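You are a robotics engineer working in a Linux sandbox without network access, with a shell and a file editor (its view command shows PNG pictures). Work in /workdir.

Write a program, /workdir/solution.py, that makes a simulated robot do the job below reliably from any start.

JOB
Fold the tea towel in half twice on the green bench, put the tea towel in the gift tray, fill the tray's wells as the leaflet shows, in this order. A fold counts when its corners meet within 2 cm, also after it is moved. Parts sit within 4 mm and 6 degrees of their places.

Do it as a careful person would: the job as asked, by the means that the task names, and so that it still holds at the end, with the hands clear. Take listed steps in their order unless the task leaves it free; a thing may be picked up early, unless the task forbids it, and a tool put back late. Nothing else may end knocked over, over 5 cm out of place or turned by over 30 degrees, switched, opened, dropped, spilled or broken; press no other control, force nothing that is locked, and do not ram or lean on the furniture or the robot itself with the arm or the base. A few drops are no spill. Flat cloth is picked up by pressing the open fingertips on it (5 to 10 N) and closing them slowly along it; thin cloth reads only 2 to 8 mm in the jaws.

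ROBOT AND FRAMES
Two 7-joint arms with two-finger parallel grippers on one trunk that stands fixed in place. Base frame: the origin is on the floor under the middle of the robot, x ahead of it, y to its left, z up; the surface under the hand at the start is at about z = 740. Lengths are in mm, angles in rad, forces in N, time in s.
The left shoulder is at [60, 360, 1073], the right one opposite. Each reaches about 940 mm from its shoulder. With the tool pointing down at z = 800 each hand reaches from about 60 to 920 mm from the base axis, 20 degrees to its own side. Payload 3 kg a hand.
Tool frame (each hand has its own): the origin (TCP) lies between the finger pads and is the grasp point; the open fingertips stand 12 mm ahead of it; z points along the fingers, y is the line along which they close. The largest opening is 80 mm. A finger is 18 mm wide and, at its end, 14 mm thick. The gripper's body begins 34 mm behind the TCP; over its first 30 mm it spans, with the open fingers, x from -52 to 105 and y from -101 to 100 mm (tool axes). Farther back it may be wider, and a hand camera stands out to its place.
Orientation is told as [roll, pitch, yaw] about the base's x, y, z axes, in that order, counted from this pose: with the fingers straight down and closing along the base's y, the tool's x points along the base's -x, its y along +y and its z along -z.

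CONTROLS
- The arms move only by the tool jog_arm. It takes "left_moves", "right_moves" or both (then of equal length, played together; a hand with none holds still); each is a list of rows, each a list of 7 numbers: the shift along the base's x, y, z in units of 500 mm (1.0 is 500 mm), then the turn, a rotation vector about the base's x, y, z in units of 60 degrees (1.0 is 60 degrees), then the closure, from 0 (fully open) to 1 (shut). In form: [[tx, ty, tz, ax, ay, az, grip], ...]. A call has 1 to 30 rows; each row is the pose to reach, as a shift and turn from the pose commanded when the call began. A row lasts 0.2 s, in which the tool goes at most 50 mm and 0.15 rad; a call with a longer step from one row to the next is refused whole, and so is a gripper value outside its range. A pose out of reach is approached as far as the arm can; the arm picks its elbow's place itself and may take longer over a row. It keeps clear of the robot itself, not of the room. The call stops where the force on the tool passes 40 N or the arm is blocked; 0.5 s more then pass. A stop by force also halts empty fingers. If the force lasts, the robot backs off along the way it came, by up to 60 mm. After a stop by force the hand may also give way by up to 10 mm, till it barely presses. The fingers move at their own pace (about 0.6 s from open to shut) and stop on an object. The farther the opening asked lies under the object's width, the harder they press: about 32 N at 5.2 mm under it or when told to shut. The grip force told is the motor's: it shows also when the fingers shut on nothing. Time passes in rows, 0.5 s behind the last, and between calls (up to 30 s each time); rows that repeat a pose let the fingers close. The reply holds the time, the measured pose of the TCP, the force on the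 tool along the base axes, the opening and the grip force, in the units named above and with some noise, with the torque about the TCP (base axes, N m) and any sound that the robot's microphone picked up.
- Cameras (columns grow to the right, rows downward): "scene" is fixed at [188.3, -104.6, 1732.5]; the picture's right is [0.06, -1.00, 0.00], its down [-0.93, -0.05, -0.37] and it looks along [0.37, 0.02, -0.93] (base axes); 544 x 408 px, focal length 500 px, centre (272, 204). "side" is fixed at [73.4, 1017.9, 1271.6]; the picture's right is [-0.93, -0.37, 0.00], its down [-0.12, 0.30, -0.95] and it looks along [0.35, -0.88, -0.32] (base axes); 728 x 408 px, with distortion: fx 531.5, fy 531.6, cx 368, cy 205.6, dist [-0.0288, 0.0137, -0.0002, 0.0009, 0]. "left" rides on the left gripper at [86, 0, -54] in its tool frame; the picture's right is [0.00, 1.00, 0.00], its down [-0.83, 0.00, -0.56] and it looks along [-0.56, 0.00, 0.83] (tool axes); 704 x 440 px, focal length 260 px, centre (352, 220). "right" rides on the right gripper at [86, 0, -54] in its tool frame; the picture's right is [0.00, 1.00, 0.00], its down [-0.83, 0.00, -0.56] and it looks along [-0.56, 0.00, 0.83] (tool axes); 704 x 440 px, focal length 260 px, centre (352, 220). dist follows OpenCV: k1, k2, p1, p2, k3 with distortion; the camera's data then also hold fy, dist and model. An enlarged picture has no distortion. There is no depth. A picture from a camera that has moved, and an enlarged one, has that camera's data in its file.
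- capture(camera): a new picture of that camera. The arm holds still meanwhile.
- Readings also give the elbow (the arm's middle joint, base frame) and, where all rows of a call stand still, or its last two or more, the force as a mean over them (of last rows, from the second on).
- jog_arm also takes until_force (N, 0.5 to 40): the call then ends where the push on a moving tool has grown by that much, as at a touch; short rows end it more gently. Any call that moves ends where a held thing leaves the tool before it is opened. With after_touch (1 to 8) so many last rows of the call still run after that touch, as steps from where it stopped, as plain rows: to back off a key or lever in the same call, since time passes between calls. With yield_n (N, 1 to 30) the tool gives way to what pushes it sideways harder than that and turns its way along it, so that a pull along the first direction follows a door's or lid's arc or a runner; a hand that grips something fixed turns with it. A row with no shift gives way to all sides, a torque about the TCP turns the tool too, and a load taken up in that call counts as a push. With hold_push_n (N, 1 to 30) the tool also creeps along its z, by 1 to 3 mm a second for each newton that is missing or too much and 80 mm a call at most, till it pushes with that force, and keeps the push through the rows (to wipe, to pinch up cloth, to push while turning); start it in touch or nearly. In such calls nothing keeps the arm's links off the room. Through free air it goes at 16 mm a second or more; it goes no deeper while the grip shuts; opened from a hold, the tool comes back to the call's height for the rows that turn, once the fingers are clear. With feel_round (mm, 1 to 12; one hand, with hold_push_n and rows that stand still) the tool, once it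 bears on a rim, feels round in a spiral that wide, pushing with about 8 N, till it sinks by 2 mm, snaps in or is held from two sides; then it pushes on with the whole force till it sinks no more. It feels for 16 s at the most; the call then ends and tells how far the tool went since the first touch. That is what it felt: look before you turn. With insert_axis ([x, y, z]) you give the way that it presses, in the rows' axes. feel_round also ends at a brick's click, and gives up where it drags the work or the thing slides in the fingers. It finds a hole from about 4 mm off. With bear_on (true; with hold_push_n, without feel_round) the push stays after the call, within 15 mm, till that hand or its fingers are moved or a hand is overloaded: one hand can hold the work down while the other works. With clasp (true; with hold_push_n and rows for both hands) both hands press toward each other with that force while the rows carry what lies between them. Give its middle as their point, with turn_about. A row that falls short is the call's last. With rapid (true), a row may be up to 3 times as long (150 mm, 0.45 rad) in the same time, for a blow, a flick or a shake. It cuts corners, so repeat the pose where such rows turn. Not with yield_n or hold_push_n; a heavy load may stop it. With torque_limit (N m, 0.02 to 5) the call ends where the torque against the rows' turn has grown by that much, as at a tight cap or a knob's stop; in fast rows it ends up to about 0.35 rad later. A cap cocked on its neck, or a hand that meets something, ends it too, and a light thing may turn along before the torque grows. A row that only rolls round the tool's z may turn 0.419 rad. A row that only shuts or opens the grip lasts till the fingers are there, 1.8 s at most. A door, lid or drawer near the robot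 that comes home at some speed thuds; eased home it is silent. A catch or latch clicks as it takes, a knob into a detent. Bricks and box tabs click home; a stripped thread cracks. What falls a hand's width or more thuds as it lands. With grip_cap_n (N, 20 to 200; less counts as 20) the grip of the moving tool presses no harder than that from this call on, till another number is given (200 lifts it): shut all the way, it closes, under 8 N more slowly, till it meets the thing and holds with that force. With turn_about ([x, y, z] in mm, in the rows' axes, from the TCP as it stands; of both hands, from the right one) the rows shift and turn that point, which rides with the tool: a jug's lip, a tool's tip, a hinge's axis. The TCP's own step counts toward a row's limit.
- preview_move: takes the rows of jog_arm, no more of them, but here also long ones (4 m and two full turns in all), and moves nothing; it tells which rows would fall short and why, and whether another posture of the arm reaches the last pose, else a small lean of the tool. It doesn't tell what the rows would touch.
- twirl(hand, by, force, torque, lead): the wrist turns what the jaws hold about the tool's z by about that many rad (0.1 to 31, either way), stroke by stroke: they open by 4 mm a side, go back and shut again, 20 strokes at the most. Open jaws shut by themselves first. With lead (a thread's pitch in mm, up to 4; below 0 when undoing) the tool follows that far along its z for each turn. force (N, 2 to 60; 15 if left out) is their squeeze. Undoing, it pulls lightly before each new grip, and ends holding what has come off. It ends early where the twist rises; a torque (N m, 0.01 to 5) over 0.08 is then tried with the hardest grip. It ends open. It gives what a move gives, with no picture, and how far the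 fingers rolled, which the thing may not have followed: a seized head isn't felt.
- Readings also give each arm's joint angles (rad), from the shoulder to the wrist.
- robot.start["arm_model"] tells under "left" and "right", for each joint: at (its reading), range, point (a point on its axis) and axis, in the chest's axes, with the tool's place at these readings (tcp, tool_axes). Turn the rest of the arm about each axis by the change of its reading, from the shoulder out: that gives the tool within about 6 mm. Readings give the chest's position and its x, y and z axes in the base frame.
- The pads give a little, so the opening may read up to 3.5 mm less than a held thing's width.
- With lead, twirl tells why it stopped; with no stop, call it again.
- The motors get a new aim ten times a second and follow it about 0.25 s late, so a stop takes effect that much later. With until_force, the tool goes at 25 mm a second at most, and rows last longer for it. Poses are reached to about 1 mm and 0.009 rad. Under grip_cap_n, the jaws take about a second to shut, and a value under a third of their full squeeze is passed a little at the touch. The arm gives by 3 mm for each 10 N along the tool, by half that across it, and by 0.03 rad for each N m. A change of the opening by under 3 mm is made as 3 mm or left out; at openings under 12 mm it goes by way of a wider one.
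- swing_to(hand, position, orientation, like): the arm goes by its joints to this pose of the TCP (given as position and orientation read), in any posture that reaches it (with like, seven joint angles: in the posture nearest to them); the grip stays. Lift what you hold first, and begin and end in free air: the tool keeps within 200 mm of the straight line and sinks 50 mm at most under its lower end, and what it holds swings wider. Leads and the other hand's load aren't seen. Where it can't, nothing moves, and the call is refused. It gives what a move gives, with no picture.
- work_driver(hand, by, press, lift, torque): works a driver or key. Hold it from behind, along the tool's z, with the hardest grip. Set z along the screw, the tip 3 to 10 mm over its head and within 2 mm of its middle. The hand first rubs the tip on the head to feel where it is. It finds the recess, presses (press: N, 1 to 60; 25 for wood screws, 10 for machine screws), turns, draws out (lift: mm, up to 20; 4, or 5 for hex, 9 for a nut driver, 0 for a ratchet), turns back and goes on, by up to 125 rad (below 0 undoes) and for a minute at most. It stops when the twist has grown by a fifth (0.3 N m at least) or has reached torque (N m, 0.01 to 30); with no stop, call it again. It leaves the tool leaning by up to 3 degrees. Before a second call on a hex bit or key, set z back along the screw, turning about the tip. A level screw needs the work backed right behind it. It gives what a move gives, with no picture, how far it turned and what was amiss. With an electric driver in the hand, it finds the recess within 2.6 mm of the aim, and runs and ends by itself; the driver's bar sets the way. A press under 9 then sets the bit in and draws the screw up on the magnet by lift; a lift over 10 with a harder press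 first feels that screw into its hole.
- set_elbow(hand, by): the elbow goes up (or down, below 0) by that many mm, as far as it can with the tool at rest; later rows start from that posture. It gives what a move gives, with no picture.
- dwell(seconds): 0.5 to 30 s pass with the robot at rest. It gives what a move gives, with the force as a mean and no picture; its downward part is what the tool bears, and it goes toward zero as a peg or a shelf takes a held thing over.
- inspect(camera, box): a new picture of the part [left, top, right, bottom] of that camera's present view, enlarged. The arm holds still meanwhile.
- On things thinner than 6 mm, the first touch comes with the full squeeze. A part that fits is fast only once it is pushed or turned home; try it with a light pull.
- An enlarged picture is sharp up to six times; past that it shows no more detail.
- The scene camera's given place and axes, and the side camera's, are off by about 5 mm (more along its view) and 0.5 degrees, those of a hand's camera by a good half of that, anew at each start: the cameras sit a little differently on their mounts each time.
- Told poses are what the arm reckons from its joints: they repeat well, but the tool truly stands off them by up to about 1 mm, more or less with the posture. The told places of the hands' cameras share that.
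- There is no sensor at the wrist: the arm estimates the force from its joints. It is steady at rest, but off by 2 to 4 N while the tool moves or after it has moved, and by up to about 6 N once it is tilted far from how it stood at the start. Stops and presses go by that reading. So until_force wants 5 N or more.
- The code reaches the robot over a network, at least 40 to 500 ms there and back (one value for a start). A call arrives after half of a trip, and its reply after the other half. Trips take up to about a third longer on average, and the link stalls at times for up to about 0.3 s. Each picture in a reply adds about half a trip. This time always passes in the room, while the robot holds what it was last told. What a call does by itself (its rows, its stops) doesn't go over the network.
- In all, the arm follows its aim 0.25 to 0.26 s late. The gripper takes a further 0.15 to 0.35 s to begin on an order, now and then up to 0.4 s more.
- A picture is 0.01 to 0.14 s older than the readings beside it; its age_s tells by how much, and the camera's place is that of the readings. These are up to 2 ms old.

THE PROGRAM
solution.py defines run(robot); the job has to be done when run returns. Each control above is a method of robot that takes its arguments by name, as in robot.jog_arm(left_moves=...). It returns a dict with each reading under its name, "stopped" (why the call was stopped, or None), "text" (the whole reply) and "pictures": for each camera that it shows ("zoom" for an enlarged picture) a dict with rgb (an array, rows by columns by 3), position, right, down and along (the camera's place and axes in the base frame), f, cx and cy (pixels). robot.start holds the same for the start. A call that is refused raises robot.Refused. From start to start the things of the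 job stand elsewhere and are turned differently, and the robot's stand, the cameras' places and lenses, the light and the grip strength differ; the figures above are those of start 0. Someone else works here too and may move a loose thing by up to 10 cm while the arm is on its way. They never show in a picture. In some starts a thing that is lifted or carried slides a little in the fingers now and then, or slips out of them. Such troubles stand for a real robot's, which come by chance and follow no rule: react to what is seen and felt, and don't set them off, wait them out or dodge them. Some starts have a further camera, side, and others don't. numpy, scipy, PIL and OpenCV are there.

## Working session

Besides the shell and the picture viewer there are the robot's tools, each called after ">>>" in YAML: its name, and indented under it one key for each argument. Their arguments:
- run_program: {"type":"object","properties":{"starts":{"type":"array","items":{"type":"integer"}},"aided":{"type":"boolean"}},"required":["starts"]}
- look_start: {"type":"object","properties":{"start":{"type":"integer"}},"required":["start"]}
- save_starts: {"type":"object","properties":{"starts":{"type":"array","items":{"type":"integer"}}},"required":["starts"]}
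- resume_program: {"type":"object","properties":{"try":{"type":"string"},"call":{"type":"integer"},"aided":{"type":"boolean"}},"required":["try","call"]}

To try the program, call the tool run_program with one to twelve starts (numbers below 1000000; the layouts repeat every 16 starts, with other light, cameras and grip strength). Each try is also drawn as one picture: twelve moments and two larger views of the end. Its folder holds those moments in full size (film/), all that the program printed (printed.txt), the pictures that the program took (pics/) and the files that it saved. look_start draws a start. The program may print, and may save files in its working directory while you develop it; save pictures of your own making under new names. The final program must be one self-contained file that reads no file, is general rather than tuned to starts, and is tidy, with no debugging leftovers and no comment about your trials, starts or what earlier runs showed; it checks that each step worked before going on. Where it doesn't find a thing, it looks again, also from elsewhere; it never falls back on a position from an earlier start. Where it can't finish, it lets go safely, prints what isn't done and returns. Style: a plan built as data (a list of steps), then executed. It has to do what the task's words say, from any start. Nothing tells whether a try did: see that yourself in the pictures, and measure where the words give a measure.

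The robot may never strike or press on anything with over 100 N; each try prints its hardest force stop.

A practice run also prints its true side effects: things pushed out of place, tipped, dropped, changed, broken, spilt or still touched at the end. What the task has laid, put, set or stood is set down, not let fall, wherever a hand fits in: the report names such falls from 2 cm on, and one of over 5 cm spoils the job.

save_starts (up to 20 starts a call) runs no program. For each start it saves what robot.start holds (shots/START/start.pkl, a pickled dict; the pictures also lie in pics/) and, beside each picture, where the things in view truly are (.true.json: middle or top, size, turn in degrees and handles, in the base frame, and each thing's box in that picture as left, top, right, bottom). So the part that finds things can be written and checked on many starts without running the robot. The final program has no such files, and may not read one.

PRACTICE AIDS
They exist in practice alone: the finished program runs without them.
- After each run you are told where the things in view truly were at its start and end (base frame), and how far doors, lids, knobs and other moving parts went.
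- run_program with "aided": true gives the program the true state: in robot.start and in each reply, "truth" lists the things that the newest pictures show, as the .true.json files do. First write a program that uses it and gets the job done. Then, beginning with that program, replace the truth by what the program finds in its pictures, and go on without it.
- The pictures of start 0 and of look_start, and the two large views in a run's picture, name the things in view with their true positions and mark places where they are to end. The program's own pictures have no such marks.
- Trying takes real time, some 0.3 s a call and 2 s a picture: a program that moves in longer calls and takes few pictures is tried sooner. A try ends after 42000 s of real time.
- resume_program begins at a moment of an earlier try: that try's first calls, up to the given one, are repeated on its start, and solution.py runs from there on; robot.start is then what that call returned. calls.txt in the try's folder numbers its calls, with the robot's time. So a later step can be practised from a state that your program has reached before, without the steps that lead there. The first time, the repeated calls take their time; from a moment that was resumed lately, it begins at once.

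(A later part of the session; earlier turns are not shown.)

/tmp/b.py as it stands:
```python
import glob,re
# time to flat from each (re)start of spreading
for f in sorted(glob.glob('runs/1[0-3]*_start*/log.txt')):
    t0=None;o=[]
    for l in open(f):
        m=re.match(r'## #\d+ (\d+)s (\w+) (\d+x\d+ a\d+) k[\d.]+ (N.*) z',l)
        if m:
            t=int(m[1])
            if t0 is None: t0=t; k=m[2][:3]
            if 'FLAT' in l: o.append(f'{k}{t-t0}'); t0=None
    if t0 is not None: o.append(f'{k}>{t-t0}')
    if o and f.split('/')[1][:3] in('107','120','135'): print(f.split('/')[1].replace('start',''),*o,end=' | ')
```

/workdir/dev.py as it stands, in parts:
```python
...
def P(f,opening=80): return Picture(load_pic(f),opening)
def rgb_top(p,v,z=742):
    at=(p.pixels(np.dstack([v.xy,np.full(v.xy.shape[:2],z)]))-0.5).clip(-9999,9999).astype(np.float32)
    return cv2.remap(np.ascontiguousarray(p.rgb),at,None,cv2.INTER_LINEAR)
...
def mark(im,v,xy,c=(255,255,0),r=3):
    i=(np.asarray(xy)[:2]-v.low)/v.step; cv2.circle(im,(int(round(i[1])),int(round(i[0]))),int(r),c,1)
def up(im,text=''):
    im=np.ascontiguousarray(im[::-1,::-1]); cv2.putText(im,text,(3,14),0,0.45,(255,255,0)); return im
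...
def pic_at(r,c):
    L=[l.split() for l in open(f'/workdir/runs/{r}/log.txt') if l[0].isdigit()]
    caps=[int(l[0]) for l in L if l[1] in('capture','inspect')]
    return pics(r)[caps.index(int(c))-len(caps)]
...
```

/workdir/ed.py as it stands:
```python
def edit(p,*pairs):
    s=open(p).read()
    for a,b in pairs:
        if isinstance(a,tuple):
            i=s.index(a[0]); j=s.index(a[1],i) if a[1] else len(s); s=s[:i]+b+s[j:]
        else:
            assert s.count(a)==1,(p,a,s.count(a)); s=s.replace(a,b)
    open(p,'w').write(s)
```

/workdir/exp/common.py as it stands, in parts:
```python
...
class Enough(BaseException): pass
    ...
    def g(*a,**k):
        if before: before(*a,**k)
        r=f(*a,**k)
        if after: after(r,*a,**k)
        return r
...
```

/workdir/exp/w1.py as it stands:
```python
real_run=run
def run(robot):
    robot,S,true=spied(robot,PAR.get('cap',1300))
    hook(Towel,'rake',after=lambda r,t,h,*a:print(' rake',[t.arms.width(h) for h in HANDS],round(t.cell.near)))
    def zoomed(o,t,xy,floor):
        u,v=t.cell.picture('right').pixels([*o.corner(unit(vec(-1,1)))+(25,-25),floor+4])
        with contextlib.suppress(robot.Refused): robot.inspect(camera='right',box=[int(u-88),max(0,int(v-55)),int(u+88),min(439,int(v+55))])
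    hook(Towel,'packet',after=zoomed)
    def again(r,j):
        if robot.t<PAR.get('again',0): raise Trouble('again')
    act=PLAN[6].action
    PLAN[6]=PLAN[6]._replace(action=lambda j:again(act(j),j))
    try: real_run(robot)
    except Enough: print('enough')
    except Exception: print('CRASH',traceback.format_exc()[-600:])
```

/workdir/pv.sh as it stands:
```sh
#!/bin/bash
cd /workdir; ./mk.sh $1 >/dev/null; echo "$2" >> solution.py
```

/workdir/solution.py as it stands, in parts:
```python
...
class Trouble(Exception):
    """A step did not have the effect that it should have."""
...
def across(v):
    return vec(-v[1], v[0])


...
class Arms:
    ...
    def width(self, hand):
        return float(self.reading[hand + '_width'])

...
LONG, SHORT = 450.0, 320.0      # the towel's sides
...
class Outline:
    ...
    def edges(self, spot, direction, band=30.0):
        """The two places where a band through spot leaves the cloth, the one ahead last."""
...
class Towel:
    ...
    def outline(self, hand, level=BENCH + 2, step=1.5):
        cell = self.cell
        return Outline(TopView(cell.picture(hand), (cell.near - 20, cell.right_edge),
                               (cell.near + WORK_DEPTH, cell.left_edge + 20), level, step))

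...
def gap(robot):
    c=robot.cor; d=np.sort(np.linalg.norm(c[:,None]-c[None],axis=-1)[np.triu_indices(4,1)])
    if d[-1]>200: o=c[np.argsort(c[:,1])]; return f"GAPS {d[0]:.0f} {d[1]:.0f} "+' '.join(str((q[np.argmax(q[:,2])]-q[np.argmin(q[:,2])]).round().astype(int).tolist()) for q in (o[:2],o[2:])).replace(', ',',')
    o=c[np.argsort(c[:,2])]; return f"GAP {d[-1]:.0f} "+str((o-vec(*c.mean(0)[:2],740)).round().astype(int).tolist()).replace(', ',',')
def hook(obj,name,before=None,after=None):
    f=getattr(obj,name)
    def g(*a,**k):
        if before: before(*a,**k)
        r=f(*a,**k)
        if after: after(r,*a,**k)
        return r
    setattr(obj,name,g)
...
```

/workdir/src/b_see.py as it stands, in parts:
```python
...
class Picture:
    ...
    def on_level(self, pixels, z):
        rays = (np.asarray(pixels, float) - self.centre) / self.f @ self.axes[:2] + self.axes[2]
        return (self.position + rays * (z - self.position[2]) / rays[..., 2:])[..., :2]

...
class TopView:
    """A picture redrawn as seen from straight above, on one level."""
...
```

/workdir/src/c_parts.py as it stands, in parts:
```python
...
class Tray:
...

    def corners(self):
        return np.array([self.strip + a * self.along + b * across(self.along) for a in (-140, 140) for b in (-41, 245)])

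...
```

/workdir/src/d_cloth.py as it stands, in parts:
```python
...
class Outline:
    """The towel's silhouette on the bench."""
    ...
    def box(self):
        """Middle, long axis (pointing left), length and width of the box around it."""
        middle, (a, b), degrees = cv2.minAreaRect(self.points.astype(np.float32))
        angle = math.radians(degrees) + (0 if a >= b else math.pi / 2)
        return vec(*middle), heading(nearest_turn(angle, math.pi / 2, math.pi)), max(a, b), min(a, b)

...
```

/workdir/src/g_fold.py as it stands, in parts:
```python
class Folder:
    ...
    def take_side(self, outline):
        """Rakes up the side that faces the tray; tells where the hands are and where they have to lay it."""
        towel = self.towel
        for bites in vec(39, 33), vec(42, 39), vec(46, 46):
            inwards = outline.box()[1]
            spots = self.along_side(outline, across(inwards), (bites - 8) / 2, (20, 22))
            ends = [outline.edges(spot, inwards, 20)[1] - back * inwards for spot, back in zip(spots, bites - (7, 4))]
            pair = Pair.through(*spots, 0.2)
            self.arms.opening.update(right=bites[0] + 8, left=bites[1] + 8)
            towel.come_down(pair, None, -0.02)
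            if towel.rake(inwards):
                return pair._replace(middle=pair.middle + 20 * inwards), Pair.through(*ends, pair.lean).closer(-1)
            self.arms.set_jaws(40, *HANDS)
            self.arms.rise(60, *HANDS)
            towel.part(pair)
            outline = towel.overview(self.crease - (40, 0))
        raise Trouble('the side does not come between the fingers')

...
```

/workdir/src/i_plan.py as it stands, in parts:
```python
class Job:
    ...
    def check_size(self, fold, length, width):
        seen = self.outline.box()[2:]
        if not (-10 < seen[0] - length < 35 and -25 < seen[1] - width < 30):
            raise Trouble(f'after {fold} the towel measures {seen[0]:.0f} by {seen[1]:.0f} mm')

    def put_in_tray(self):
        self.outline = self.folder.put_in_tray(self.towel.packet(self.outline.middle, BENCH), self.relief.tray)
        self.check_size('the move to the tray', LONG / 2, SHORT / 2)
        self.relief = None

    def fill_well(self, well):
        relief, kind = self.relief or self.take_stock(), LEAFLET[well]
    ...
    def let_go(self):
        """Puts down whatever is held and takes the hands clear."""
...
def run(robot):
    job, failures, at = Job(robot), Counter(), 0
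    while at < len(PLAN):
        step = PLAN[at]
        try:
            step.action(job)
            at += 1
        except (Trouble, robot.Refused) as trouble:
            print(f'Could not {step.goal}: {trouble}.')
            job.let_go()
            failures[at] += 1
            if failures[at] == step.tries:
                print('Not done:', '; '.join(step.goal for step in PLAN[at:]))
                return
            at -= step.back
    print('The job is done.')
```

```bash
cd /workdir; python - <<'E'
from ed import edit
edit('src/g_fold.py',("""            ends = [outline.edges(spot, inwards, 20)[1] - back * inwards for spot, back in zip(spots, bites - (7, 4))]
""","""            ends = [outline.edges(spot, inwards, 20)[1] - lip * inwards - 5 * across(inwards)
                    for spot, lip in zip(spots, bites - (7, 4))]
"""))
edit('src/c_parts.py',("""    def corners(self):
""","""    def encloses(self, points):
        \"\"\"Whether the points lie within the walls of the large compartment.\"\"\"
        return (np.abs((points - self.compartment) @ np.transpose([self.along, across(self.along)])) < (142, 108)).all()

    def corners(self):
"""))
edit('src/i_plan.py',("""        self.check_size('the move to the tray', LONG / 2, SHORT / 2)
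""","""        self.check_size('the move to the tray', LONG / 2, SHORT / 2)
        if not self.relief.tray.encloses(self.outline.points):
            raise Trouble("the towel lies over the tray's wall")
"""),
("""            job.let_go()
            failures""","""            with contextlib.suppress(robot.Refused):
                job.let_go()
            failures"""))
edit('exp/w1.py',("""    def again(r,j):""","""    def layers(tag):
        q=robot.cor[S['order']]; d=(q-q[0])[:,:2]; f=lambda v:','.join(f'{x:.0f}' for x in v); print(f" >{tag} y{f(d[1:,1])} x{f(d[1:,0])} z{f(q[:,2]-740)} {gap(robot)[:6]}")
    def first(*a): q=robot.cor; i=np.argsort(q[:,1]); R,L=sorted(i[:2],key=lambda k:-q[k,2]),sorted(i[2:],key=lambda k:q[k,2]); S['order']=L+R
    hook(Folder,'fold_again',before=first,after=lambda *a:layers('fold'))
    hook(Folder,'stroke_down',before=lambda *a:layers('laid'))
    hook(Folder,'plough',after=lambda r,f,*a:layers(f"plough {f.arms.width('left')} {f.arms.width('right')}"))
    hook(Folder,'put_in_tray',after=lambda *a:layers('tray'))
    hook(Arms,'can_follow',after=lambda r,*a:r or print(' cannot'))
    def again(r,j):"""))
E
./pv.sh w1 "PAR=dict(cap=1400,again=850)"; python -m pyflakes solution.py | head -5
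```

```text
python3.13: No module named pyflakes
```

>>> run_program:
  starts: [101,102,103,104,105,106,107,108,109,110,111,114]
  aided: true

```text
start 101: the program ran to its end; ended at 1475 s after 521 calls; force stops 0; side effects: none; picture: runs/159_start101/film.png
truly, at the start (base frame, mm): tea towel middle [630.0, 260.0, 760.0], its own corners [[572.0, 206.0, 741.0], [625.0, 151.0, 745.0], [634.0, 377.0, 741.0], [561.0, 389.0, 741.0]], 26% lying open; green bench top [745.0, 0.0, 740.0], turned 90.0 degrees; gift tray top [550.0, -243.0, 744.0], turned 90.0 degrees; copper cup middle [668.0, 50.0, 770.0], turned -118.0 degrees; copper cup middle [748.0, -81.0, 770.0], turned 30.0 degrees; tea tin middle [806.0, 41.0, 775.0], turned -99.0 degrees; pocket flask middle [802.0, -286.0, 820.0], turned 8.0 degrees; gift tray middle [550.0, -280.0, 757.0], turned -90.0 degrees
truly, at the end (base frame, mm): tea towel middle [523.0, 164.0, 745.0], its own corners [[396.0, 237.0, 744.0], [552.0, 53.0, 753.0], [406.0, 243.0, 747.0], [399.0, 230.0, 749.0]], 29% lying open; green bench top [745.0, 0.0, 740.0], turned 90.0 degrees; gift tray top [550.0, -243.0, 744.0], turned 90.0 degrees; copper cup middle [741.0, -559.0, 770.0], turned -121.0 degrees; copper cup middle [561.0, -559.0, 770.0], turned 32.0 degrees; tea tin middle [650.0, -560.0, 775.0], turned -100.0 degrees; pocket flask middle [440.0, -559.0, 820.0], turned 9.0 degrees

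start 102: the program ran to its end; ended at 1425 s after 619 calls; force stops 0; side effects: none; picture: runs/159_start102/film.png
truly, at the start (base frame, mm): tea towel middle [489.0, 156.0, 758.0], its own corners [[401.0, 120.0, 741.0], [460.0, 44.0, 741.0], [519.0, 269.0, 741.0], [532.0, 320.0, 741.0]], 28% lying open; green bench top [695.0, -50.0, 740.0], turned 90.0 degrees; gift tray top [500.0, -293.0, 744.0], turned 90.0 degrees; copper cup middle [791.0, -47.0, 770.0], turned 67.0 degrees; copper cup middle [595.0, -81.0, 770.0], turned 21.0 degrees; tea tin middle [729.0, -365.0, 775.0], turned -179.0 degrees; pocket flask middle [743.0, -196.0, 820.0], turned 31.0 degrees; gift tray middle [500.0, -330.0, 757.0], turned -90.0 degrees
truly, at the end (base frame, mm): tea towel middle [498.0, -303.0, 750.0], its own corners [[388.0, -236.0, 746.0], [390.0, -230.0, 756.0], [393.0, -228.0, 756.0], [387.0, -241.0, 745.0]], 25% lying open; green bench top [695.0, -50.0, 740.0], turned 90.0 degrees; gift tray top [501.0, -293.0, 744.0], turned 90.0 degrees; copper cup middle [401.0, -432.0, 774.0], turned 67.0 degrees; copper cup middle [468.0, -432.0, 774.0], turned 18.0 degrees; tea tin middle [536.0, -431.0, 779.0], turned 179.0 degrees; pocket flask middle [604.0, -431.0, 824.0], turned 33.0 degrees; gift tray middle [501.0, -330.0, 757.0], turned -90.0 degrees

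start 103: the program ran to its end; ended at 1517 s after 584 calls; force stops 1, the hardest at 52 N; side effects: none; picture: runs/159_start103/film.png
truly, at the start (base frame, mm): tea towel middle [551.0, 345.0, 758.0], its own corners [[474.0, 295.0, 741.0], [547.0, 245.0, 741.0], [571.0, 462.0, 741.0], [491.0, 441.0, 748.0]], 27% lying open; green bench top [645.0, 100.0, 740.0], turned 90.0 degrees; gift tray top [450.0, -143.0, 744.0], turned 90.0 degrees; copper cup middle [656.0, -19.0, 770.0], turned 32.0 degrees; copper cup middle [499.0, 68.0, 770.0], turned -149.0 degrees; tea tin middle [680.0, -127.0, 775.0], turned 78.0 degrees; pocket flask middle [647.0, -230.0, 820.0], turned -120.0 degrees; gift tray middle [450.0, -180.0, 757.0], turned -90.0 degrees
truly, at the end (base frame, mm): tea towel middle [552.0, 327.0, 744.0], its own corners [[457.0, 565.0, 752.0], [681.0, 536.0, 748.0], [683.0, 97.0, 750.0], [388.0, 130.0, 754.0]], 84% lying open; green bench top [645.0, 100.0, 740.0], turned 90.0 degrees; gift tray top [450.0, -143.0, 744.0], turned 90.0 degrees; copper cup middle [611.0, -471.0, 770.0], turned 31.0 degrees; copper cup middle [700.0, -471.0, 770.0], turned -151.0 degrees; tea tin middle [521.0, -471.0, 775.0], turned 78.0 degrees; pocket flask middle [400.0, -471.0, 820.0], turned -122.0 degrees

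start 104: the program ran to its end; ended at 1535 s after 627 calls; force stops 0; side effects: none; picture: runs/159_start104/film.png
truly, at the start (base frame, mm): tea towel middle [589.0, 253.0, 759.0], its own corners [[551.0, 177.0, 741.0], [627.0, 156.0, 741.0], [574.0, 331.0, 741.0], [508.0, 360.0, 741.0]], 26% lying open; green bench top [745.0, 0.0, 740.0], turned 90.0 degrees; gift tray top [550.0, -243.0, 744.0], turned 90.0 degrees; copper cup middle [661.0, -60.0, 770.0], turned 137.0 degrees; copper cup middle [758.0, -225.0, 770.0], turned -139.0 degrees; tea tin middle [805.0, -10.0, 775.0], turned 116.0 degrees; pocket flask middle [778.0, -418.0, 820.0], turned 134.0 degrees; gift tray middle [550.0, -280.0, 757.0], turned -90.0 degrees
truly, at the end (base frame, mm): tea towel middle [543.0, -248.0, 749.0], its own corners [[444.0, -171.0, 754.0], [420.0, -192.0, 752.0], [419.0, -192.0, 745.0], [448.0, -188.0, 756.0]], 26% lying open; green bench top [745.0, 0.0, 740.0], turned 90.0 degrees; gift tray top [550.0, -243.0, 744.0], turned 90.0 degrees; copper cup middle [518.0, -382.0, 774.0], turned 141.0 degrees; copper cup middle [449.0, -381.0, 774.0], turned -141.0 degrees; tea tin middle [585.0, -382.0, 779.0], turned 140.0 degrees; pocket flask middle [652.0, -381.0, 824.0], turned 131.0 degrees; gift tray middle [550.0, -280.0, 757.0], turned -90.0 degrees

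start 105: the program ran to its end; ended at 1528 s after 564 calls; force stops 0; side effects: none; picture: runs/159_start105/film.png
truly, at the start (base frame, mm): tea towel middle [618.0, 42.0, 757.0], its own corners [[529.0, 1.0, 741.0], [578.0, -72.0, 741.0], [660.0, 151.0, 741.0], [642.0, 190.0, 741.0]], 26% lying open; green bench top [795.0, -100.0, 740.0], turned 90.0 degrees; gift tray top [600.0, -343.0, 744.0], turned 90.0 degrees; copper cup middle [803.0, -202.0, 770.0], turned -45.0 degrees; copper cup middle [733.0, -113.0, 770.0], turned -43.0 degrees; tea tin middle [883.0, -505.0, 775.0], turned 59.0 degrees; pocket flask middle [805.0, -439.0, 820.0], turned 115.0 degrees; gift tray middle [600.0, -380.0, 757.0], turned -90.0 degrees
truly, at the end (base frame, mm): tea towel middle [527.0, 178.0, 750.0], its own corners [[501.0, -80.0, 744.0], [725.0, 66.0, 748.0], [522.0, 312.0, 754.0], [558.0, 291.0, 760.0]], 50% lying open; green bench top [795.0, -100.0, 740.0], turned 90.0 degrees; gift tray top [600.0, -343.0, 744.0], turned 90.0 degrees; copper cup middle [699.0, -658.0, 770.0], turned -48.0 degrees; copper cup middle [759.0, -584.0, 770.0], turned -41.0 degrees; tea tin middle [609.0, -659.0, 775.0], turned 74.0 degrees; pocket flask middle [489.0, -660.0, 820.0], turned 115.0 degrees

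start 106: the program ran to its end; ended at 1376 s after 612 calls; force stops 2, the hardest at 53 N; side effects: none; picture: runs/159_start106/film.png
truly, at the start (base frame, mm): tea towel middle [442.0, 311.0, 760.0], its own corners [[369.0, 252.0, 741.0], [430.0, 189.0, 743.0], [471.0, 426.0, 741.0], [377.0, 399.0, 741.0]], 25% lying open; green bench top [645.0, 100.0, 740.0], turned 90.0 degrees; gift tray top [450.0, -143.0, 744.0], turned 90.0 degrees; copper cup middle [710.0, -24.0, 770.0], turned 68.0 degrees; copper cup middle [703.0, -132.0, 770.0], turned 119.0 degrees; tea tin middle [498.0, 54.0, 775.0], turned 158.0 degrees; pocket flask middle [541.0, 152.0, 820.0], turned -77.0 degrees; gift tray middle [450.0, -180.0, 757.0], turned -90.0 degrees; gift leaflet middle [871.0, 0.0, 873.0], turned -91.0 degrees
truly, at the end (base frame, mm): tea towel middle [446.0, -148.0, 750.0], its own corners [[321.0, -89.0, 745.0], [340.0, -126.0, 755.0], [339.0, -77.0, 756.0], [321.0, -95.0, 750.0]], 26% lying open; green bench top [645.0, 100.0, 740.0], turned 90.0 degrees; gift tray top [450.0, -143.0, 744.0], turned 90.0 degrees; copper cup middle [417.0, -282.0, 774.0], turned 71.0 degrees; copper cup middle [348.0, -282.0, 774.0], turned 121.0 degrees; tea tin middle [484.0, -282.0, 779.0], turned 171.0 degrees; pocket flask middle [552.0, -283.0, 824.0], turned -80.0 degrees; gift tray middle [450.0, -180.0, 757.0], turned -90.0 degrees

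start 107: the program ran to its end; ended at 1635 s after 711 calls; force stops 0; side effects: none; picture: runs/159_start107/film.png
truly, at the start (base frame, mm): tea towel middle [606.0, 225.0, 758.0], its own corners [[545.0, 158.0, 741.0], [632.0, 135.0, 741.0], [597.0, 332.0, 741.0], [502.0, 306.0, 742.0]], 28% lying open; green bench top [795.0, -50.0, 740.0], turned 90.0 degrees; gift tray top [600.0, -293.0, 744.0], turned 90.0 degrees; copper cup middle [757.0, -24.0, 770.0], turned 55.0 degrees; copper cup middle [896.0, -395.0, 770.0], turned 104.0 degrees; tea tin middle [797.0, -207.0, 775.0], turned 108.0 degrees; pocket flask middle [798.0, -325.0, 820.0], turned 95.0 degrees; gift tray middle [600.0, -330.0, 757.0], turned -90.0 degrees
truly, at the end (base frame, mm): tea towel middle [588.0, -307.0, 750.0], its own corners [[470.0, -258.0, 747.0], [473.0, -238.0, 745.0], [474.0, -240.0, 758.0], [473.0, -258.0, 745.0]], 25% lying open; green bench top [795.0, -50.0, 740.0], turned 90.0 degrees; gift tray top [601.0, -293.0, 744.0], turned 90.0 degrees; copper cup middle [567.0, -432.0, 774.0], turned 55.0 degrees; copper cup middle [500.0, -433.0, 774.0], turned 104.0 degrees; tea tin middle [634.0, -432.0, 779.0], turned 107.0 degrees; pocket flask middle [702.0, -432.0, 824.0], turned 97.0 degrees; gift tray middle [601.0, -330.0, 757.0], turned -90.0 degrees

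start 108: the program ran to its end; ended at 1517 s after 598 calls; force stops 3, the hardest at 66 N; side effects: none; picture: runs/159_start108/film.png
truly, at the start (base frame, mm): tea towel middle [414.0, 227.0, 755.0], its own corners [[376.0, 155.0, 741.0], [448.0, 114.0, 745.0], [373.0, 339.0, 741.0], [305.0, 349.0, 741.0]], 30% lying open; green bench top [645.0, 0.0, 740.0], turned 90.0 degrees; gift tray top [450.0, -243.0, 744.0], turned 90.0 degrees; copper cup middle [716.0, -53.0, 770.0], turned -96.0 degrees; copper cup middle [708.0, -138.0, 770.0], turned 49.0 degrees; tea tin middle [730.0, -265.0, 775.0], turned 8.0 degrees; pocket flask middle [619.0, -82.0, 820.0], turned 153.0 degrees; gift tray middle [450.0, -280.0, 757.0], turned -90.0 degrees
truly, at the end (base frame, mm): tea towel middle [545.0, 318.0, 744.0], its own corners [[375.0, 534.0, 741.0], [663.0, 534.0, 751.0], [595.0, 102.0, 742.0], [446.0, 94.0, 741.0]], 75% lying open; green bench top [645.0, 0.0, 740.0], turned 90.0 degrees; gift tray top [450.0, -243.0, 744.0], turned 90.0 degrees; copper cup middle [641.0, -575.0, 770.0], turned -96.0 degrees; copper cup middle [430.0, -575.0, 770.0], turned 29.0 degrees; tea tin middle [341.0, -574.0, 775.0], turned 4.0 degrees; pocket flask middle [520.0, -575.0, 820.0], turned 153.0 degrees

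start 109: the program ran to its end; ended at 1374 s after 576 calls; force stops 0; side effects: none; picture: runs/159_start109/film.png
truly, at the start (base frame, mm): tea towel middle [535.0, 164.0, 758.0], its own corners [[487.0, 84.0, 741.0], [578.0, 65.0, 742.0], [505.0, 246.0, 741.0], [397.0, 157.0, 743.0]], 27% lying open; green bench top [695.0, -50.0, 740.0], turned 90.0 degrees; gift tray top [500.0, -293.0, 744.0], turned 90.0 degrees; copper cup middle [558.0, -52.0, 770.0], turned 6.0 degrees; copper cup middle [664.0, -107.0, 770.0], turned -70.0 degrees; tea tin middle [742.0, -363.0, 775.0], turned -110.0 degrees; pocket flask middle [721.0, -209.0, 820.0], turned -83.0 degrees; gift tray middle [500.0, -330.0, 757.0], turned -90.0 degrees
truly, at the end (base frame, mm): tea towel middle [494.0, -307.0, 750.0], its own corners [[385.0, -241.0, 749.0], [384.0, -243.0, 750.0], [383.0, -241.0, 753.0], [386.0, -242.0, 747.0]], 24% lying open; green bench top [695.0, -50.0, 740.0], turned 90.0 degrees; gift tray top [501.0, -293.0, 744.0], turned 90.0 degrees; copper cup middle [400.0, -433.0, 774.0], turned 3.0 degrees; copper cup middle [468.0, -432.0, 774.0], turned -74.0 degrees; tea tin middle [535.0, -432.0, 779.0], turned -95.0 degrees; pocket flask middle [604.0, -432.0, 824.0], turned -80.0 degrees; gift tray middle [501.0, -330.0, 757.0], turned -90.0 degrees

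start 110: the program ran to its end; ended at 1441 s after 639 calls; force stops 2, the hardest at 61 N; side effects: none; picture: runs/159_start110/film.png
truly, at the start (base frame, mm): tea towel middle [537.0, 359.0, 759.0], its own corners [[463.0, 283.0, 741.0], [571.0, 268.0, 741.0], [516.0, 459.0, 744.0], [419.0, 412.0, 741.0]], 31% lying open; green bench top [745.0, 100.0, 740.0], turned 90.0 degrees; gift tray top [550.0, -143.0, 744.0], turned 90.0 degrees; copper cup middle [615.0, 73.0, 770.0], turned -106.0 degrees; copper cup middle [794.0, 39.0, 770.0], turned -26.0 degrees; tea tin middle [756.0, -54.0, 775.0], turned 26.0 degrees; pocket flask middle [774.0, -317.0, 820.0], turned 109.0 degrees; gift tray middle [550.0, -180.0, 757.0], turned -90.0 degrees
truly, at the end (base frame, mm): tea towel middle [542.0, -150.0, 748.0], its own corners [[438.0, -80.0, 756.0], [424.0, -88.0, 745.0], [423.0, -86.0, 751.0], [437.0, -78.0, 747.0]], 26% lying open; green bench top [745.0, 100.0, 740.0], turned 90.0 degrees; gift tray top [550.0, -143.0, 744.0], turned 90.0 degrees; copper cup middle [449.0, -282.0, 774.0], turned -100.0 degrees; copper cup middle [517.0, -282.0, 774.0], turned -68.0 degrees; tea tin middle [584.0, -283.0, 779.0], turned 28.0 degrees; pocket flask middle [652.0, -282.0, 824.0], turned 107.0 degrees; gift tray middle [550.0, -180.0, 757.0], turned -90.0 degrees

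start 111: the program ran to its end; ended at 1090 s after 502 calls; force stops 0; side effects: none; picture: runs/159_start111/film.png
truly, at the start (base frame, mm): tea towel middle [606.0, 340.0, 758.0], its own corners [[534.0, 270.0, 741.0], [620.0, 225.0, 742.0], [624.0, 464.0, 741.0], [575.0, 510.0, 741.0]], 26% lying open; green bench top [695.0, 100.0, 740.0], turned 90.0 degrees; gift tray top [500.0, -143.0, 744.0], turned 90.0 degrees; copper cup middle [704.0, -73.0, 770.0], turned -81.0 degrees; copper cup middle [662.0, 34.0, 770.0], turned -51.0 degrees; tea tin middle [755.0, -294.0, 775.0], turned 1.0 degrees; pocket flask middle [725.0, -217.0, 820.0], turned -85.0 degrees; gift tray middle [500.0, -180.0, 757.0], turned -90.0 degrees
truly, at the end (base frame, mm): tea towel middle [498.0, -155.0, 750.0], its own corners [[389.0, -90.0, 747.0], [396.0, -79.0, 746.0], [394.0, -79.0, 755.0], [389.0, -88.0, 745.0]], 24% lying open; green bench top [695.0, 100.0, 740.0], turned 90.0 degrees; gift tray top [500.0, -143.0, 744.0], turned 90.0 degrees; copper cup middle [467.0, -282.0, 774.0], turned -81.0 degrees; copper cup middle [399.0, -282.0, 774.0], turned -53.0 degrees; tea tin middle [534.0, -282.0, 779.0], turned 5.0 degrees; pocket flask middle [602.0, -282.0, 824.0], turned -83.0 degrees; gift tray middle [500.0, -180.0, 757.0], turned -90.0 degrees

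start 114: the program ran to its end; ended at 1586 s after 593 calls; force stops 0; side effects: none; picture: runs/159_start114/film.png
truly, at the start (base frame, mm): tea towel middle [666.0, 248.0, 759.0], its own corners [[600.0, 189.0, 741.0], [662.0, 140.0, 741.0], [646.0, 372.0, 741.0], [665.0, 402.0, 741.0]], 25% lying open; green bench top [795.0, 50.0, 740.0], turned 90.0 degrees; gift tray top [600.0, -193.0, 744.0], turned 90.0 degrees; copper cup middle [806.0, -86.0, 770.0], turned -12.0 degrees; copper cup middle [777.0, 85.0, 770.0], turned -46.0 degrees; tea tin middle [791.0, -182.0, 775.0], turned -96.0 degrees; pocket flask middle [907.0, -266.0, 820.0], turned -160.0 degrees; gift tray middle [600.0, -230.0, 757.0], turned -90.0 degrees
truly, at the end (base frame, mm): tea towel middle [656.0, 206.0, 743.0], its own corners [[511.0, 437.0, 741.0], [813.0, 417.0, 748.0], [797.0, -23.0, 751.0], [514.0, -15.0, 750.0]], 90% lying open; green bench top [795.0, 50.0, 740.0], turned 90.0 degrees; gift tray top [600.0, -192.0, 744.0], turned 90.0 degrees; copper cup middle [574.0, -510.0, 770.0], turned -15.0 degrees; copper cup middle [665.0, -511.0, 770.0], turned -46.0 degrees; tea tin middle [485.0, -511.0, 775.0], turned -95.0 degrees; pocket flask middle [907.0, -266.0, 820.0], turned -160.0 degrees
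```

```bash
cd /workdir; cat > fo.sh <<'E'
#!/bin/bash
# fo.sh run [starts] : the folding lines
cd /workdir; r=$1; shift; ds=$(ls -d runs/${r}_start*); [ $# -gt 0 ] && ds=$(for s in "$@"; do echo runs/${r}_start$s; done)
for d in $ds; do echo "= ${d##*start}"; grep '^##' $d/log.txt | grep -E 'GAP| rake|Could not|cannot|CRASH' | sed -E 's/^## (#[0-9]+) [0-9]+s +first/\n\1/; s/^## #[0-9]+ [0-9]+s +//; s/^(second|tray) ([0-9]+x[0-9]+) .*/\2/; s/Could not [^:]*: (after .* measures.*)/!size/; s/Could not [^:]*:/!/; s/GAPS? /G/g; s/(rake [^]]*\]).*/\1/; s/, /,/g' | tr '\n' ' ' | sed 's/ #/\n#/g; s/  */ /g' | grep -v '^ *$'; done
E
chmod +x fo.sh; ./fo.sh 159; sed -i "s/in('107','120','135')/in(sys.argv[1],)/; s/1\[0-3\]\*/1*/; s/import glob,re/import glob,re,sys/" /tmp/b.py; cp /tmp/b.py tf.py; python tf.py 159
```

```text
= 101
! the hand met something at the copper cup. 
#497 334x229 G9 10 [-1,-8,3] [3,-8,6] rake [2.9,2.2] >laid y-8,2,-201 x3,10,136 z5,11,12,13 G1 >fold y-7,6,-184 x3,10,156 z4,9,7,13 G9 235x217 !size 
= 102
#251 331x231 G3 5 [2,2,2] [-3,3,3] rake [3.0,5.9] >laid y2,11,5 x-3,0,6 z1,3,19,19 G21 >fold y2,18,12 x-3,-2,3 z1,3,11,12 G21 242x174 >plough 5.5 7.4 y2,17,11 x-3,1,3 z1,3,12,13 G20 >tray y1,19,19 x-4,3,6 z5,7,13,16 G23 239x173 ! again. 
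#442 330x229 G3 6 [2,6,1] [2,1,2] rake [3.3,5.2] >laid y1,-3,-1 x3,7,14 z1,2,25,22 G25 >fold y2,9,8 x2,2,9 z1,2,18,14 G19 241x173 >plough 4.8 7.8 y1,4,3 x2,1,6 z1,2,17,13 G17 >tray y5,12,13 x2,4,7 z5,6,16,16 G18 234x176 
= 103
#277 333x235 G6 9 [-3,8,3] [0,6,2] rake [2.0,2.0] >laid y7,11,-207 x-1,10,138 z1,3,4,12 G7 >fold y7,11,-209 x0,8,135 z1,4,4,12 G8 236x222 !size 
= 104
#262 333x231 G6 8 [0,-6,2] [0,-6,5] rake [2.4,2.6] >laid y-7,-9,-212 x-1,5,123 z1,4,5,1 G6 >fold y-6,-3,-210 x-1,1,136 z1,3,3,1 G4 235x223 !size 
#448 333x232 G5 5 [0,-2,5] [-1,-2,5] rake [3.2,2.6] >laid y-1,16,-56 x0,10,24 z1,6,10,30 G76 >fold y-2,15,-54 x-1,8,26 z1,5,8,27 G74 242x176 >plough 8.4 4.6 y-2,10,-61 x-1,13,27 z1,5,10,27 G74 >tray y0,21,4 x1,25,29 z5,12,14,16 G34 247x177 
= 105
#354 328x229 G4 8 [0,2,3] [0,0,8] rake [2.6,8.4] >laid y0,6,-204 x0,6,150 z1,6,11,1 G5 >fold y1,5,-195 x-1,3,166 z1,7,7,1 G6 236x220 !size 
= 106
#429 334x232 G3 5 [1,-3,1] [2,-3,3] rake [2.4,2.4] >laid y-4,5,-39 x2,21,17 z1,4,17,7 G45 >fold y-3,13,-38 x2,19,18 z1,4,11,8 G51 237x180 >plough 7.2 3.4 y-4,11,-38 x2,19,19 z1,4,11,8 G49 >tray y-6,12,-37 x0,18,19 z5,10,16,15 G49 247x183 
= 107
#264 334x231 G4 13 [-1,-4,1] [1,-6,12] rake [2.5,2.0] >laid y-5,6,-193 x1,19,152 z1,13,12,13 G1 >fold y-6,8,-189 x1,19,154 z1,10,9,13 G1 237x223 !size 
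#533 333x229 G4 10 [2,4,9] [0,4,2] rake [5.0,5.9] >laid y1,19,8 x0,7,10 z1,3,3,21 G24 >fold y1,21,15 x1,2,6 z1,2,1,15 G21 241x176 >plough 4.5 13.2 y1,18,13 x1,1,5 z1,2,1,16 G20 >tray y1,20,18 x-3,-1,0 z5,7,5,18 G22 238x177 
= 108
! the tea tin is not between the fingers. 
#308 331x231 G4 4 [0,-4,2] [1,-3,2] rake [2.5,2.3] >laid y-3,-6,-199 x1,12,134 z1,3,20,12 G4 >fold y-3,3,-203 x0,11,131 z1,3,11,12 G4 241x218 !size 
#465 333x232 G4 5 [1,-3,3] [3,-4,2] rake [2.2,2.5] >laid y-3,-13,-208 x2,9,142 z1,3,27,12 G4 >fold y-4,2,-209 x1,6,145 z2,3,13,12 G4 239x227 !size 
= 109
! the tea tin is not between the fingers. 
#234 328x232 G2 6 [0,0,2] [1,-2,6] rake [2.5,6.5] >laid y-2,1,-5 x1,-3,1 z1,4,18,18 G18 >fold y-2,6,-1 x1,-4,0 z1,3,7,9 G10 242x170 >plough 6.5 6.7 y-2,5,-1 x1,-3,-1 z1,4,7,8 G9 >tray y0,5,2 x-1,-2,-3 z5,7,11,13 G9 241x171 ! again. 
#399 332x230 G5 6 [-1,5,2] [2,1,6] rake [2.8,3.6] >laid y1,4,-5 x2,1,-1 z3,8,10,19 G17 >fold y2,5,0 x2,0,-1 z1,4,6,10 G9 239x171 >plough 7.3 7.4 y2,3,-4 x1,0,-4 z2,4,7,10 G10 >tray y1,-1,1 x-2,-2,-4 z7,9,10,13 G7 233x169 
= 110
#280 331x232 G5 5 [2,-4,2] [2,-4,2] rake [2.0,2.0] >laid y-4,0,-212 x2,8,124 z1,3,10,12 G5 >fold y-5,1,-215 x2,8,126 z1,3,8,12 G6 234x226 !size 
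#463 333x231 G7 10 [2,5,5] [2,4,9] rake [2.0,3.6] >laid y2,13,1 x3,12,10 z1,8,2,23 G24 >fold y3,14,10 x-1,6,4 z1,3,1,15 G18 238x168 >plough 4.6 3.6 y2,8,1 x-1,8,8 z1,5,4,13 G14 >tray y2,10,8 x-1,13,14 z5,11,7,16 G20 245x172 
= 111
#322 332x231 G4 11 [2,4,10] [3,-3,1] rake [3.9,10.9] >laid y-3,14,-187 x2,4,95 z1,3,3,1 G4 >fold y-2,15,-148 x1,8,127 z1,3,1,3 G3 247x189 >plough 6.2 7.0 y-1,13,-101 x1,7,66 z1,3,2,60 G14 >tray y-2,9,9 x-1,7,5 z5,7,6,15 G15 240x168 
= 114
#241 333x231 G9 11 [1,-7,5] [0,-7,8] rake [2.8,2.5] >laid y-7,-9,-192 x0,2,151 z1,10,21,11 G1 >fold y-7,-1,-172 x0,1,171 z1,8,10,11 G6 235x216 !size 
#401 330x231 G2 9 [1,3,8] [2,1,1] rake [2.9,8.8] >laid y-2,3,-2 x1,4,7 z5,6,19,19 G16 >fold y-1,8,4 x1,0,4 z4,5,8,11 G10 236x170 ! the fold does not come between the fingers. 
159_101 sta998 sec>0 | 159_102 sta291 tra302 | 159_103 sta355 sec>793 | 159_104 sta396 sec394 | 159_105 sta588 sec>551 | 159_106 sta760 | 159_107 sta377 sec570 | 159_108 sta368 sec335 sec>294 | 159_109 sta184 tra249 | 159_110 sta355 sec349 | 159_111 sta442 | 159_114 sta372 sec345 sec>308 | 
```

```bash
cd /workdir; cat > /tmp/a.py <<'E'
import glob,re,numpy as np,sys
for f in sorted(glob.glob(f'runs/{sys.argv[1]}_start*/log.txt')):
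    L=open(f).read().split('\n'); cor=None; o=None
    for i,l in enumerate(L):
        if l.startswith('      ['): 
            cor=np.array([m.split() for m in re.findall(r'\[([^\]]*)\]',l)],float)
        nxt=L[i+1] if i+1<len(L) else ''
        if nxt.startswith('      ['): cor=np.array([m.split() for m in re.findall(r'\[([^\]]*)\]',nxt)],float)
        m=re.search(r'\| r \[([^\]]*)\] F\[([^\]]*)\] w([\d.]+)',l)
        if not m: continue
        p=np.array(m[1].split(),float)
        if 'take_side>come_down>follow' in l:
            k=np.argsort(cor[:,1])[:2]; k=k[np.argsort(cor[k,2])]; o=[]; g=lambda:' '.join(','.join(f'{x:.0f}' for x in (cor[j]-(p[0],p[1],740))) for j in k); o.append(g())
        elif o is not None and 'rake' in l:
            if 'touch_down' in l: continue
            o.append((f"z{p[2]-740:.0f} F{m[2].split()[2]} w{m[3]}"+('!' if 'stopped' in l else '')) if 'press' in l else 'up '+g())
        elif o is not None and 'fold_again' in l: print(f.split('/')[1][-3:],l.split()[0],' | '.join(o)); o=None
E
cp /tmp/a.py rk.py; python rk.py 159; python rk.py '15[1-38]'
```

```text
101 504 -18,-7,4 -19,-13,7 | z16 F9 w2.9 | up -2,-25,13 -13,-1,47
102 258 -18,-14,1 -17,-12,3 | z16 F15 w7.0 | up -14,-2,20 -16,-2,27
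102 449 -19,-14,3 -17,-8,4 | z16 F7 w5.5 | up -9,0,17 -14,-1,22
103 284 -16,-14,1 -19,-5,5 | z16 F12 w2.7 | up -1,-33,13 4,0,37
104 269 -19,-8,1 -19,-15,6 | z16 F12 w3.0 | up -15,-29,1 -10,0,37
104 455 -18,-11,1 -17,-13,6 | z16 F12 w2.6 | up -9,0,22 -11,-1,23
105 361 -19,-15,4 -19,-13,7 | z16 F13 w9.0 | up -2,-4,15 -9,-2,45
106 435 -19,-7,1 -18,-10,2 | z16 F16 w2.4 | up -16,0,23 -12,0,23
107 271 -17,-9,1 -18,-13,2 | z16 F13 w3.6 | up -2,-20,12 -13,1,29
107 539 -17,-14,1 -15,-10,10 | z16 F14 w6.4 | up -11,-1,16 -3,-2,38
108 314 -18,-11,4 -17,-15,6 | z16 F8 w2.5 | up 9,-27,12 -12,0,18
108 472 -18,-11,2 -17,-14,5 | z16 F12 w2.5 | up 6,-28,12 -12,0,20
109 241 -20,-13,1 -20,-13,3 | z15 F21 w6.5 | up -16,0,20 -18,-1,27
109 406 -18,-13,1 -19,-8,3 | z16 F13 w3.7 | up -16,0,21 -7,0,39
110 286 -21,-7,1 -19,-11,3 | z16 F14 w6.9 | up -4,-25,12 -10,0,46
110 469 -20,-13,7 -18,-8,13 | z16 F13 w4.0 | up -14,0,18 -10,-1,49
111 329 -18,-14,4 -16,-10,14 | z16 F12 w10.9 | up -9,-6,14 -10,-2,46
114 247 -20,-10,1 -19,-17,6 | z17 F12 w2.5 | up 4,-26,11 -18,0,19
114 407 -18,-16,3 -17,-13,10 | z16 F11 w8.8 | up -15,-3,18 -15,-3,25
t56 15 -19,-7,1 -16,0,17 | z19 F12 w6.5 | up -18,0,19 -13,-1,40
t56 11 -20,-7,1 -17,0,17 | z18 F12 w7.2 | up -19,0,19 -15,0,39
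t56 11 -20,-11,1 -17,-4,17 | z16 F10 w4.6 | up -17,-1,17 -5,8,45
t56 11 -21,-11,1 -18,-4,17 | z16 F21 w3.0 | up -18,-1,21 -6,8,49
```

```bash
cd /workdir; cat > ly.py <<'E'
import glob,re,numpy as np,sys
for f in sorted(glob.glob(f'runs/{sys.argv[1]}_start*/log.txt')):
    L=open(f).read().split('\n'); cor=None; o=None
    for i,l in enumerate(L[:-1]):
        if L[i+1].startswith('      ['): cor=np.array([m.split() for m in re.findall(r'\[([^\]]*)\]',L[i+1])],float)
        m=re.search(r'\| r \[([^\]]*)\] F\[([^\]]*)\] w([\d.]+)',l)
        if not m: continue
        p=np.array(m[1].split(),float); F=lambda v:','.join(f'{x:.0f}' for x in v)
        if 'take_side>come_down>follow' in l:
            k=np.argsort(cor[:,1]); order=sorted(k[2:],key=lambda j:cor[j,2])+sorted(k[:2],key=lambda j:-cor[j,2]); c0=cor[order]; p0=p; o=1
        elif o and 'fold_again>set_jaws' in l: p1=p; c1=cor[order]
        elif o and 'stroke_down>follow' in l: c2=cor[order]
        elif o and 'stroke_down>rise' in l:
            c=cor[order]; o=None
            if c[3,1]-c[0,1]>-100: print(f.split('/')[1][-3:],l.split()[0],'edge-TCP0',F(c0[2:,1]-p0[1]),'| rel TCP1: bottom was',F(c0[:2,1]-p1[1]),'moved',F(c1[0,:2]-c0[0,:2]),F(c[0,:2]-c0[0,:2]),'| tops open',F(c1[2:,1]-p1[1]),'pin',F(c2[2:,1]-p1[1]),'end',F(c[2:,1]-p1[1]),'x',F(c0[2:,0]-p0[0]),F(c[:,0]-p1[0]))
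E
python ly.py 159; python ly.py '15[38]'; python - <<'E'
from dev import *
ims=[]
for s in (102,104,106,107,109,110,111,114):
    R=f'159_start{s}'; L=open(f'runs/{R}/log.txt').read().split('\n')
    for i,l in enumerate(L):
        m=re.search(r'>(fold|tray) y([-\d,]+) x([-\d,]+)',l)
        if m and int(m[2].split(',')[2])>-100:
            c=[x for x in L[:i] if 'packet>outline' in x][-1].split()[0]; p=P(pic_at(R,c)); z=744 if m[1]=='fold' else 748
            mid=p.on_level([352,220-260*math.tan(0.594-math.atan(0.45))],z); v=TopView(p,mid-(170,140),mid+(170,140),z,1.0); o=Outline(v); mid=o.box()[0]; v=TopView(p,mid-(140,105),mid+(140,105),z,1.0)
            im=rgb_top(p,v,z).copy(); cl=[x for x in L[:i] if x.startswith('      [')][-1]
            for q in re.findall(r'\[([^\]]*)\]',cl): mark(im,v,np.array(q.split(),float),(255,0,0),2)
            ims.append(up(im,f'{s} {m[1]} {m[2]}')[...,::-1])
ims+=[ims[0]*0]*(-len(ims)%9); ims=[i[:280,:210] for i in ims]; cv2.imwrite('v/a.png',np.vstack([np.hstack(ims[k:k+9]) for k in range(0,len(ims),9)]))
E
```

```text
102 266 edge-TCP0 -12,-14 | rel TCP1: bottom was 26,29 moved 6,-3 5,-2 | tops open -3,-6 pin 34,28 end 42,36 x -17,-18 -18,-21,-20,-15
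102 457 edge-TCP0 -8,-14 | rel TCP1: bottom was 29,30 moved 5,-5 5,-7 | tops open -1,2 pin 20,22 end 31,30 x -17,-19 -19,-17,-17,-10
104 463 edge-TCP0 -13,-11 | rel TCP1: bottom was 31,29 moved 2,-6 3,2 | tops open -4,-19 pin 40,-16 end 48,-21 x -17,-18 -21,-22,-13,5
106 443 edge-TCP0 -10,-7 | rel TCP1: bottom was 32,29 moved 1,-4 -3,-9 | tops open 1,-11 pin 33,-11 end 36,-15 x -18,-19 -32,-30,-13,-14
107 547 edge-TCP0 -10,-14 | rel TCP1: bottom was 25,28 moved 5,-5 5,-6 | tops open 20,-2 pin 40,29 end 40,34 x -15,-17 -17,-16,-15,-11
109 249 edge-TCP0 -13,-13 | rel TCP1: bottom was 33,31 moved 6,-3 2,-6 | tops open -4,-6 pin 31,25 end 33,26 x -20,-20 -23,-22,-27,-23
109 414 edge-TCP0 -8,-13 | rel TCP1: bottom was 27,27 moved 4,0 0,-3 | tops open 17,7 pin 32,23 end 29,24 x -19,-18 -22,-20,-22,-23
110 477 edge-TCP0 -8,-13 | rel TCP1: bottom was 27,31 moved 6,0 2,-2 | tops open 20,0 pin 41,29 end 39,35 x -18,-20 -21,-22,-15,-17
114 415 edge-TCP0 -13,-16 | rel TCP1: bottom was 27,28 moved 2,-2 0,3 | tops open 14,6 pin 29,22 end 38,34 x -17,-18 -20,-19,-20,-16
t56 20 edge-TCP0 -4,-11 | rel TCP1: bottom was 33,33 moved 6,-1 4,-2 | tops open 27,3 pin 37,24 end 37,28 x -17,-20 -15,-15,-24,-23
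t56 20 edge-TCP0 -4,-11 | rel TCP1: bottom was 33,33 moved 9,2 5,-1 | tops open 23,-2 pin 36,23 end 35,26 x -18,-21 -14,-15,-22,-21
```

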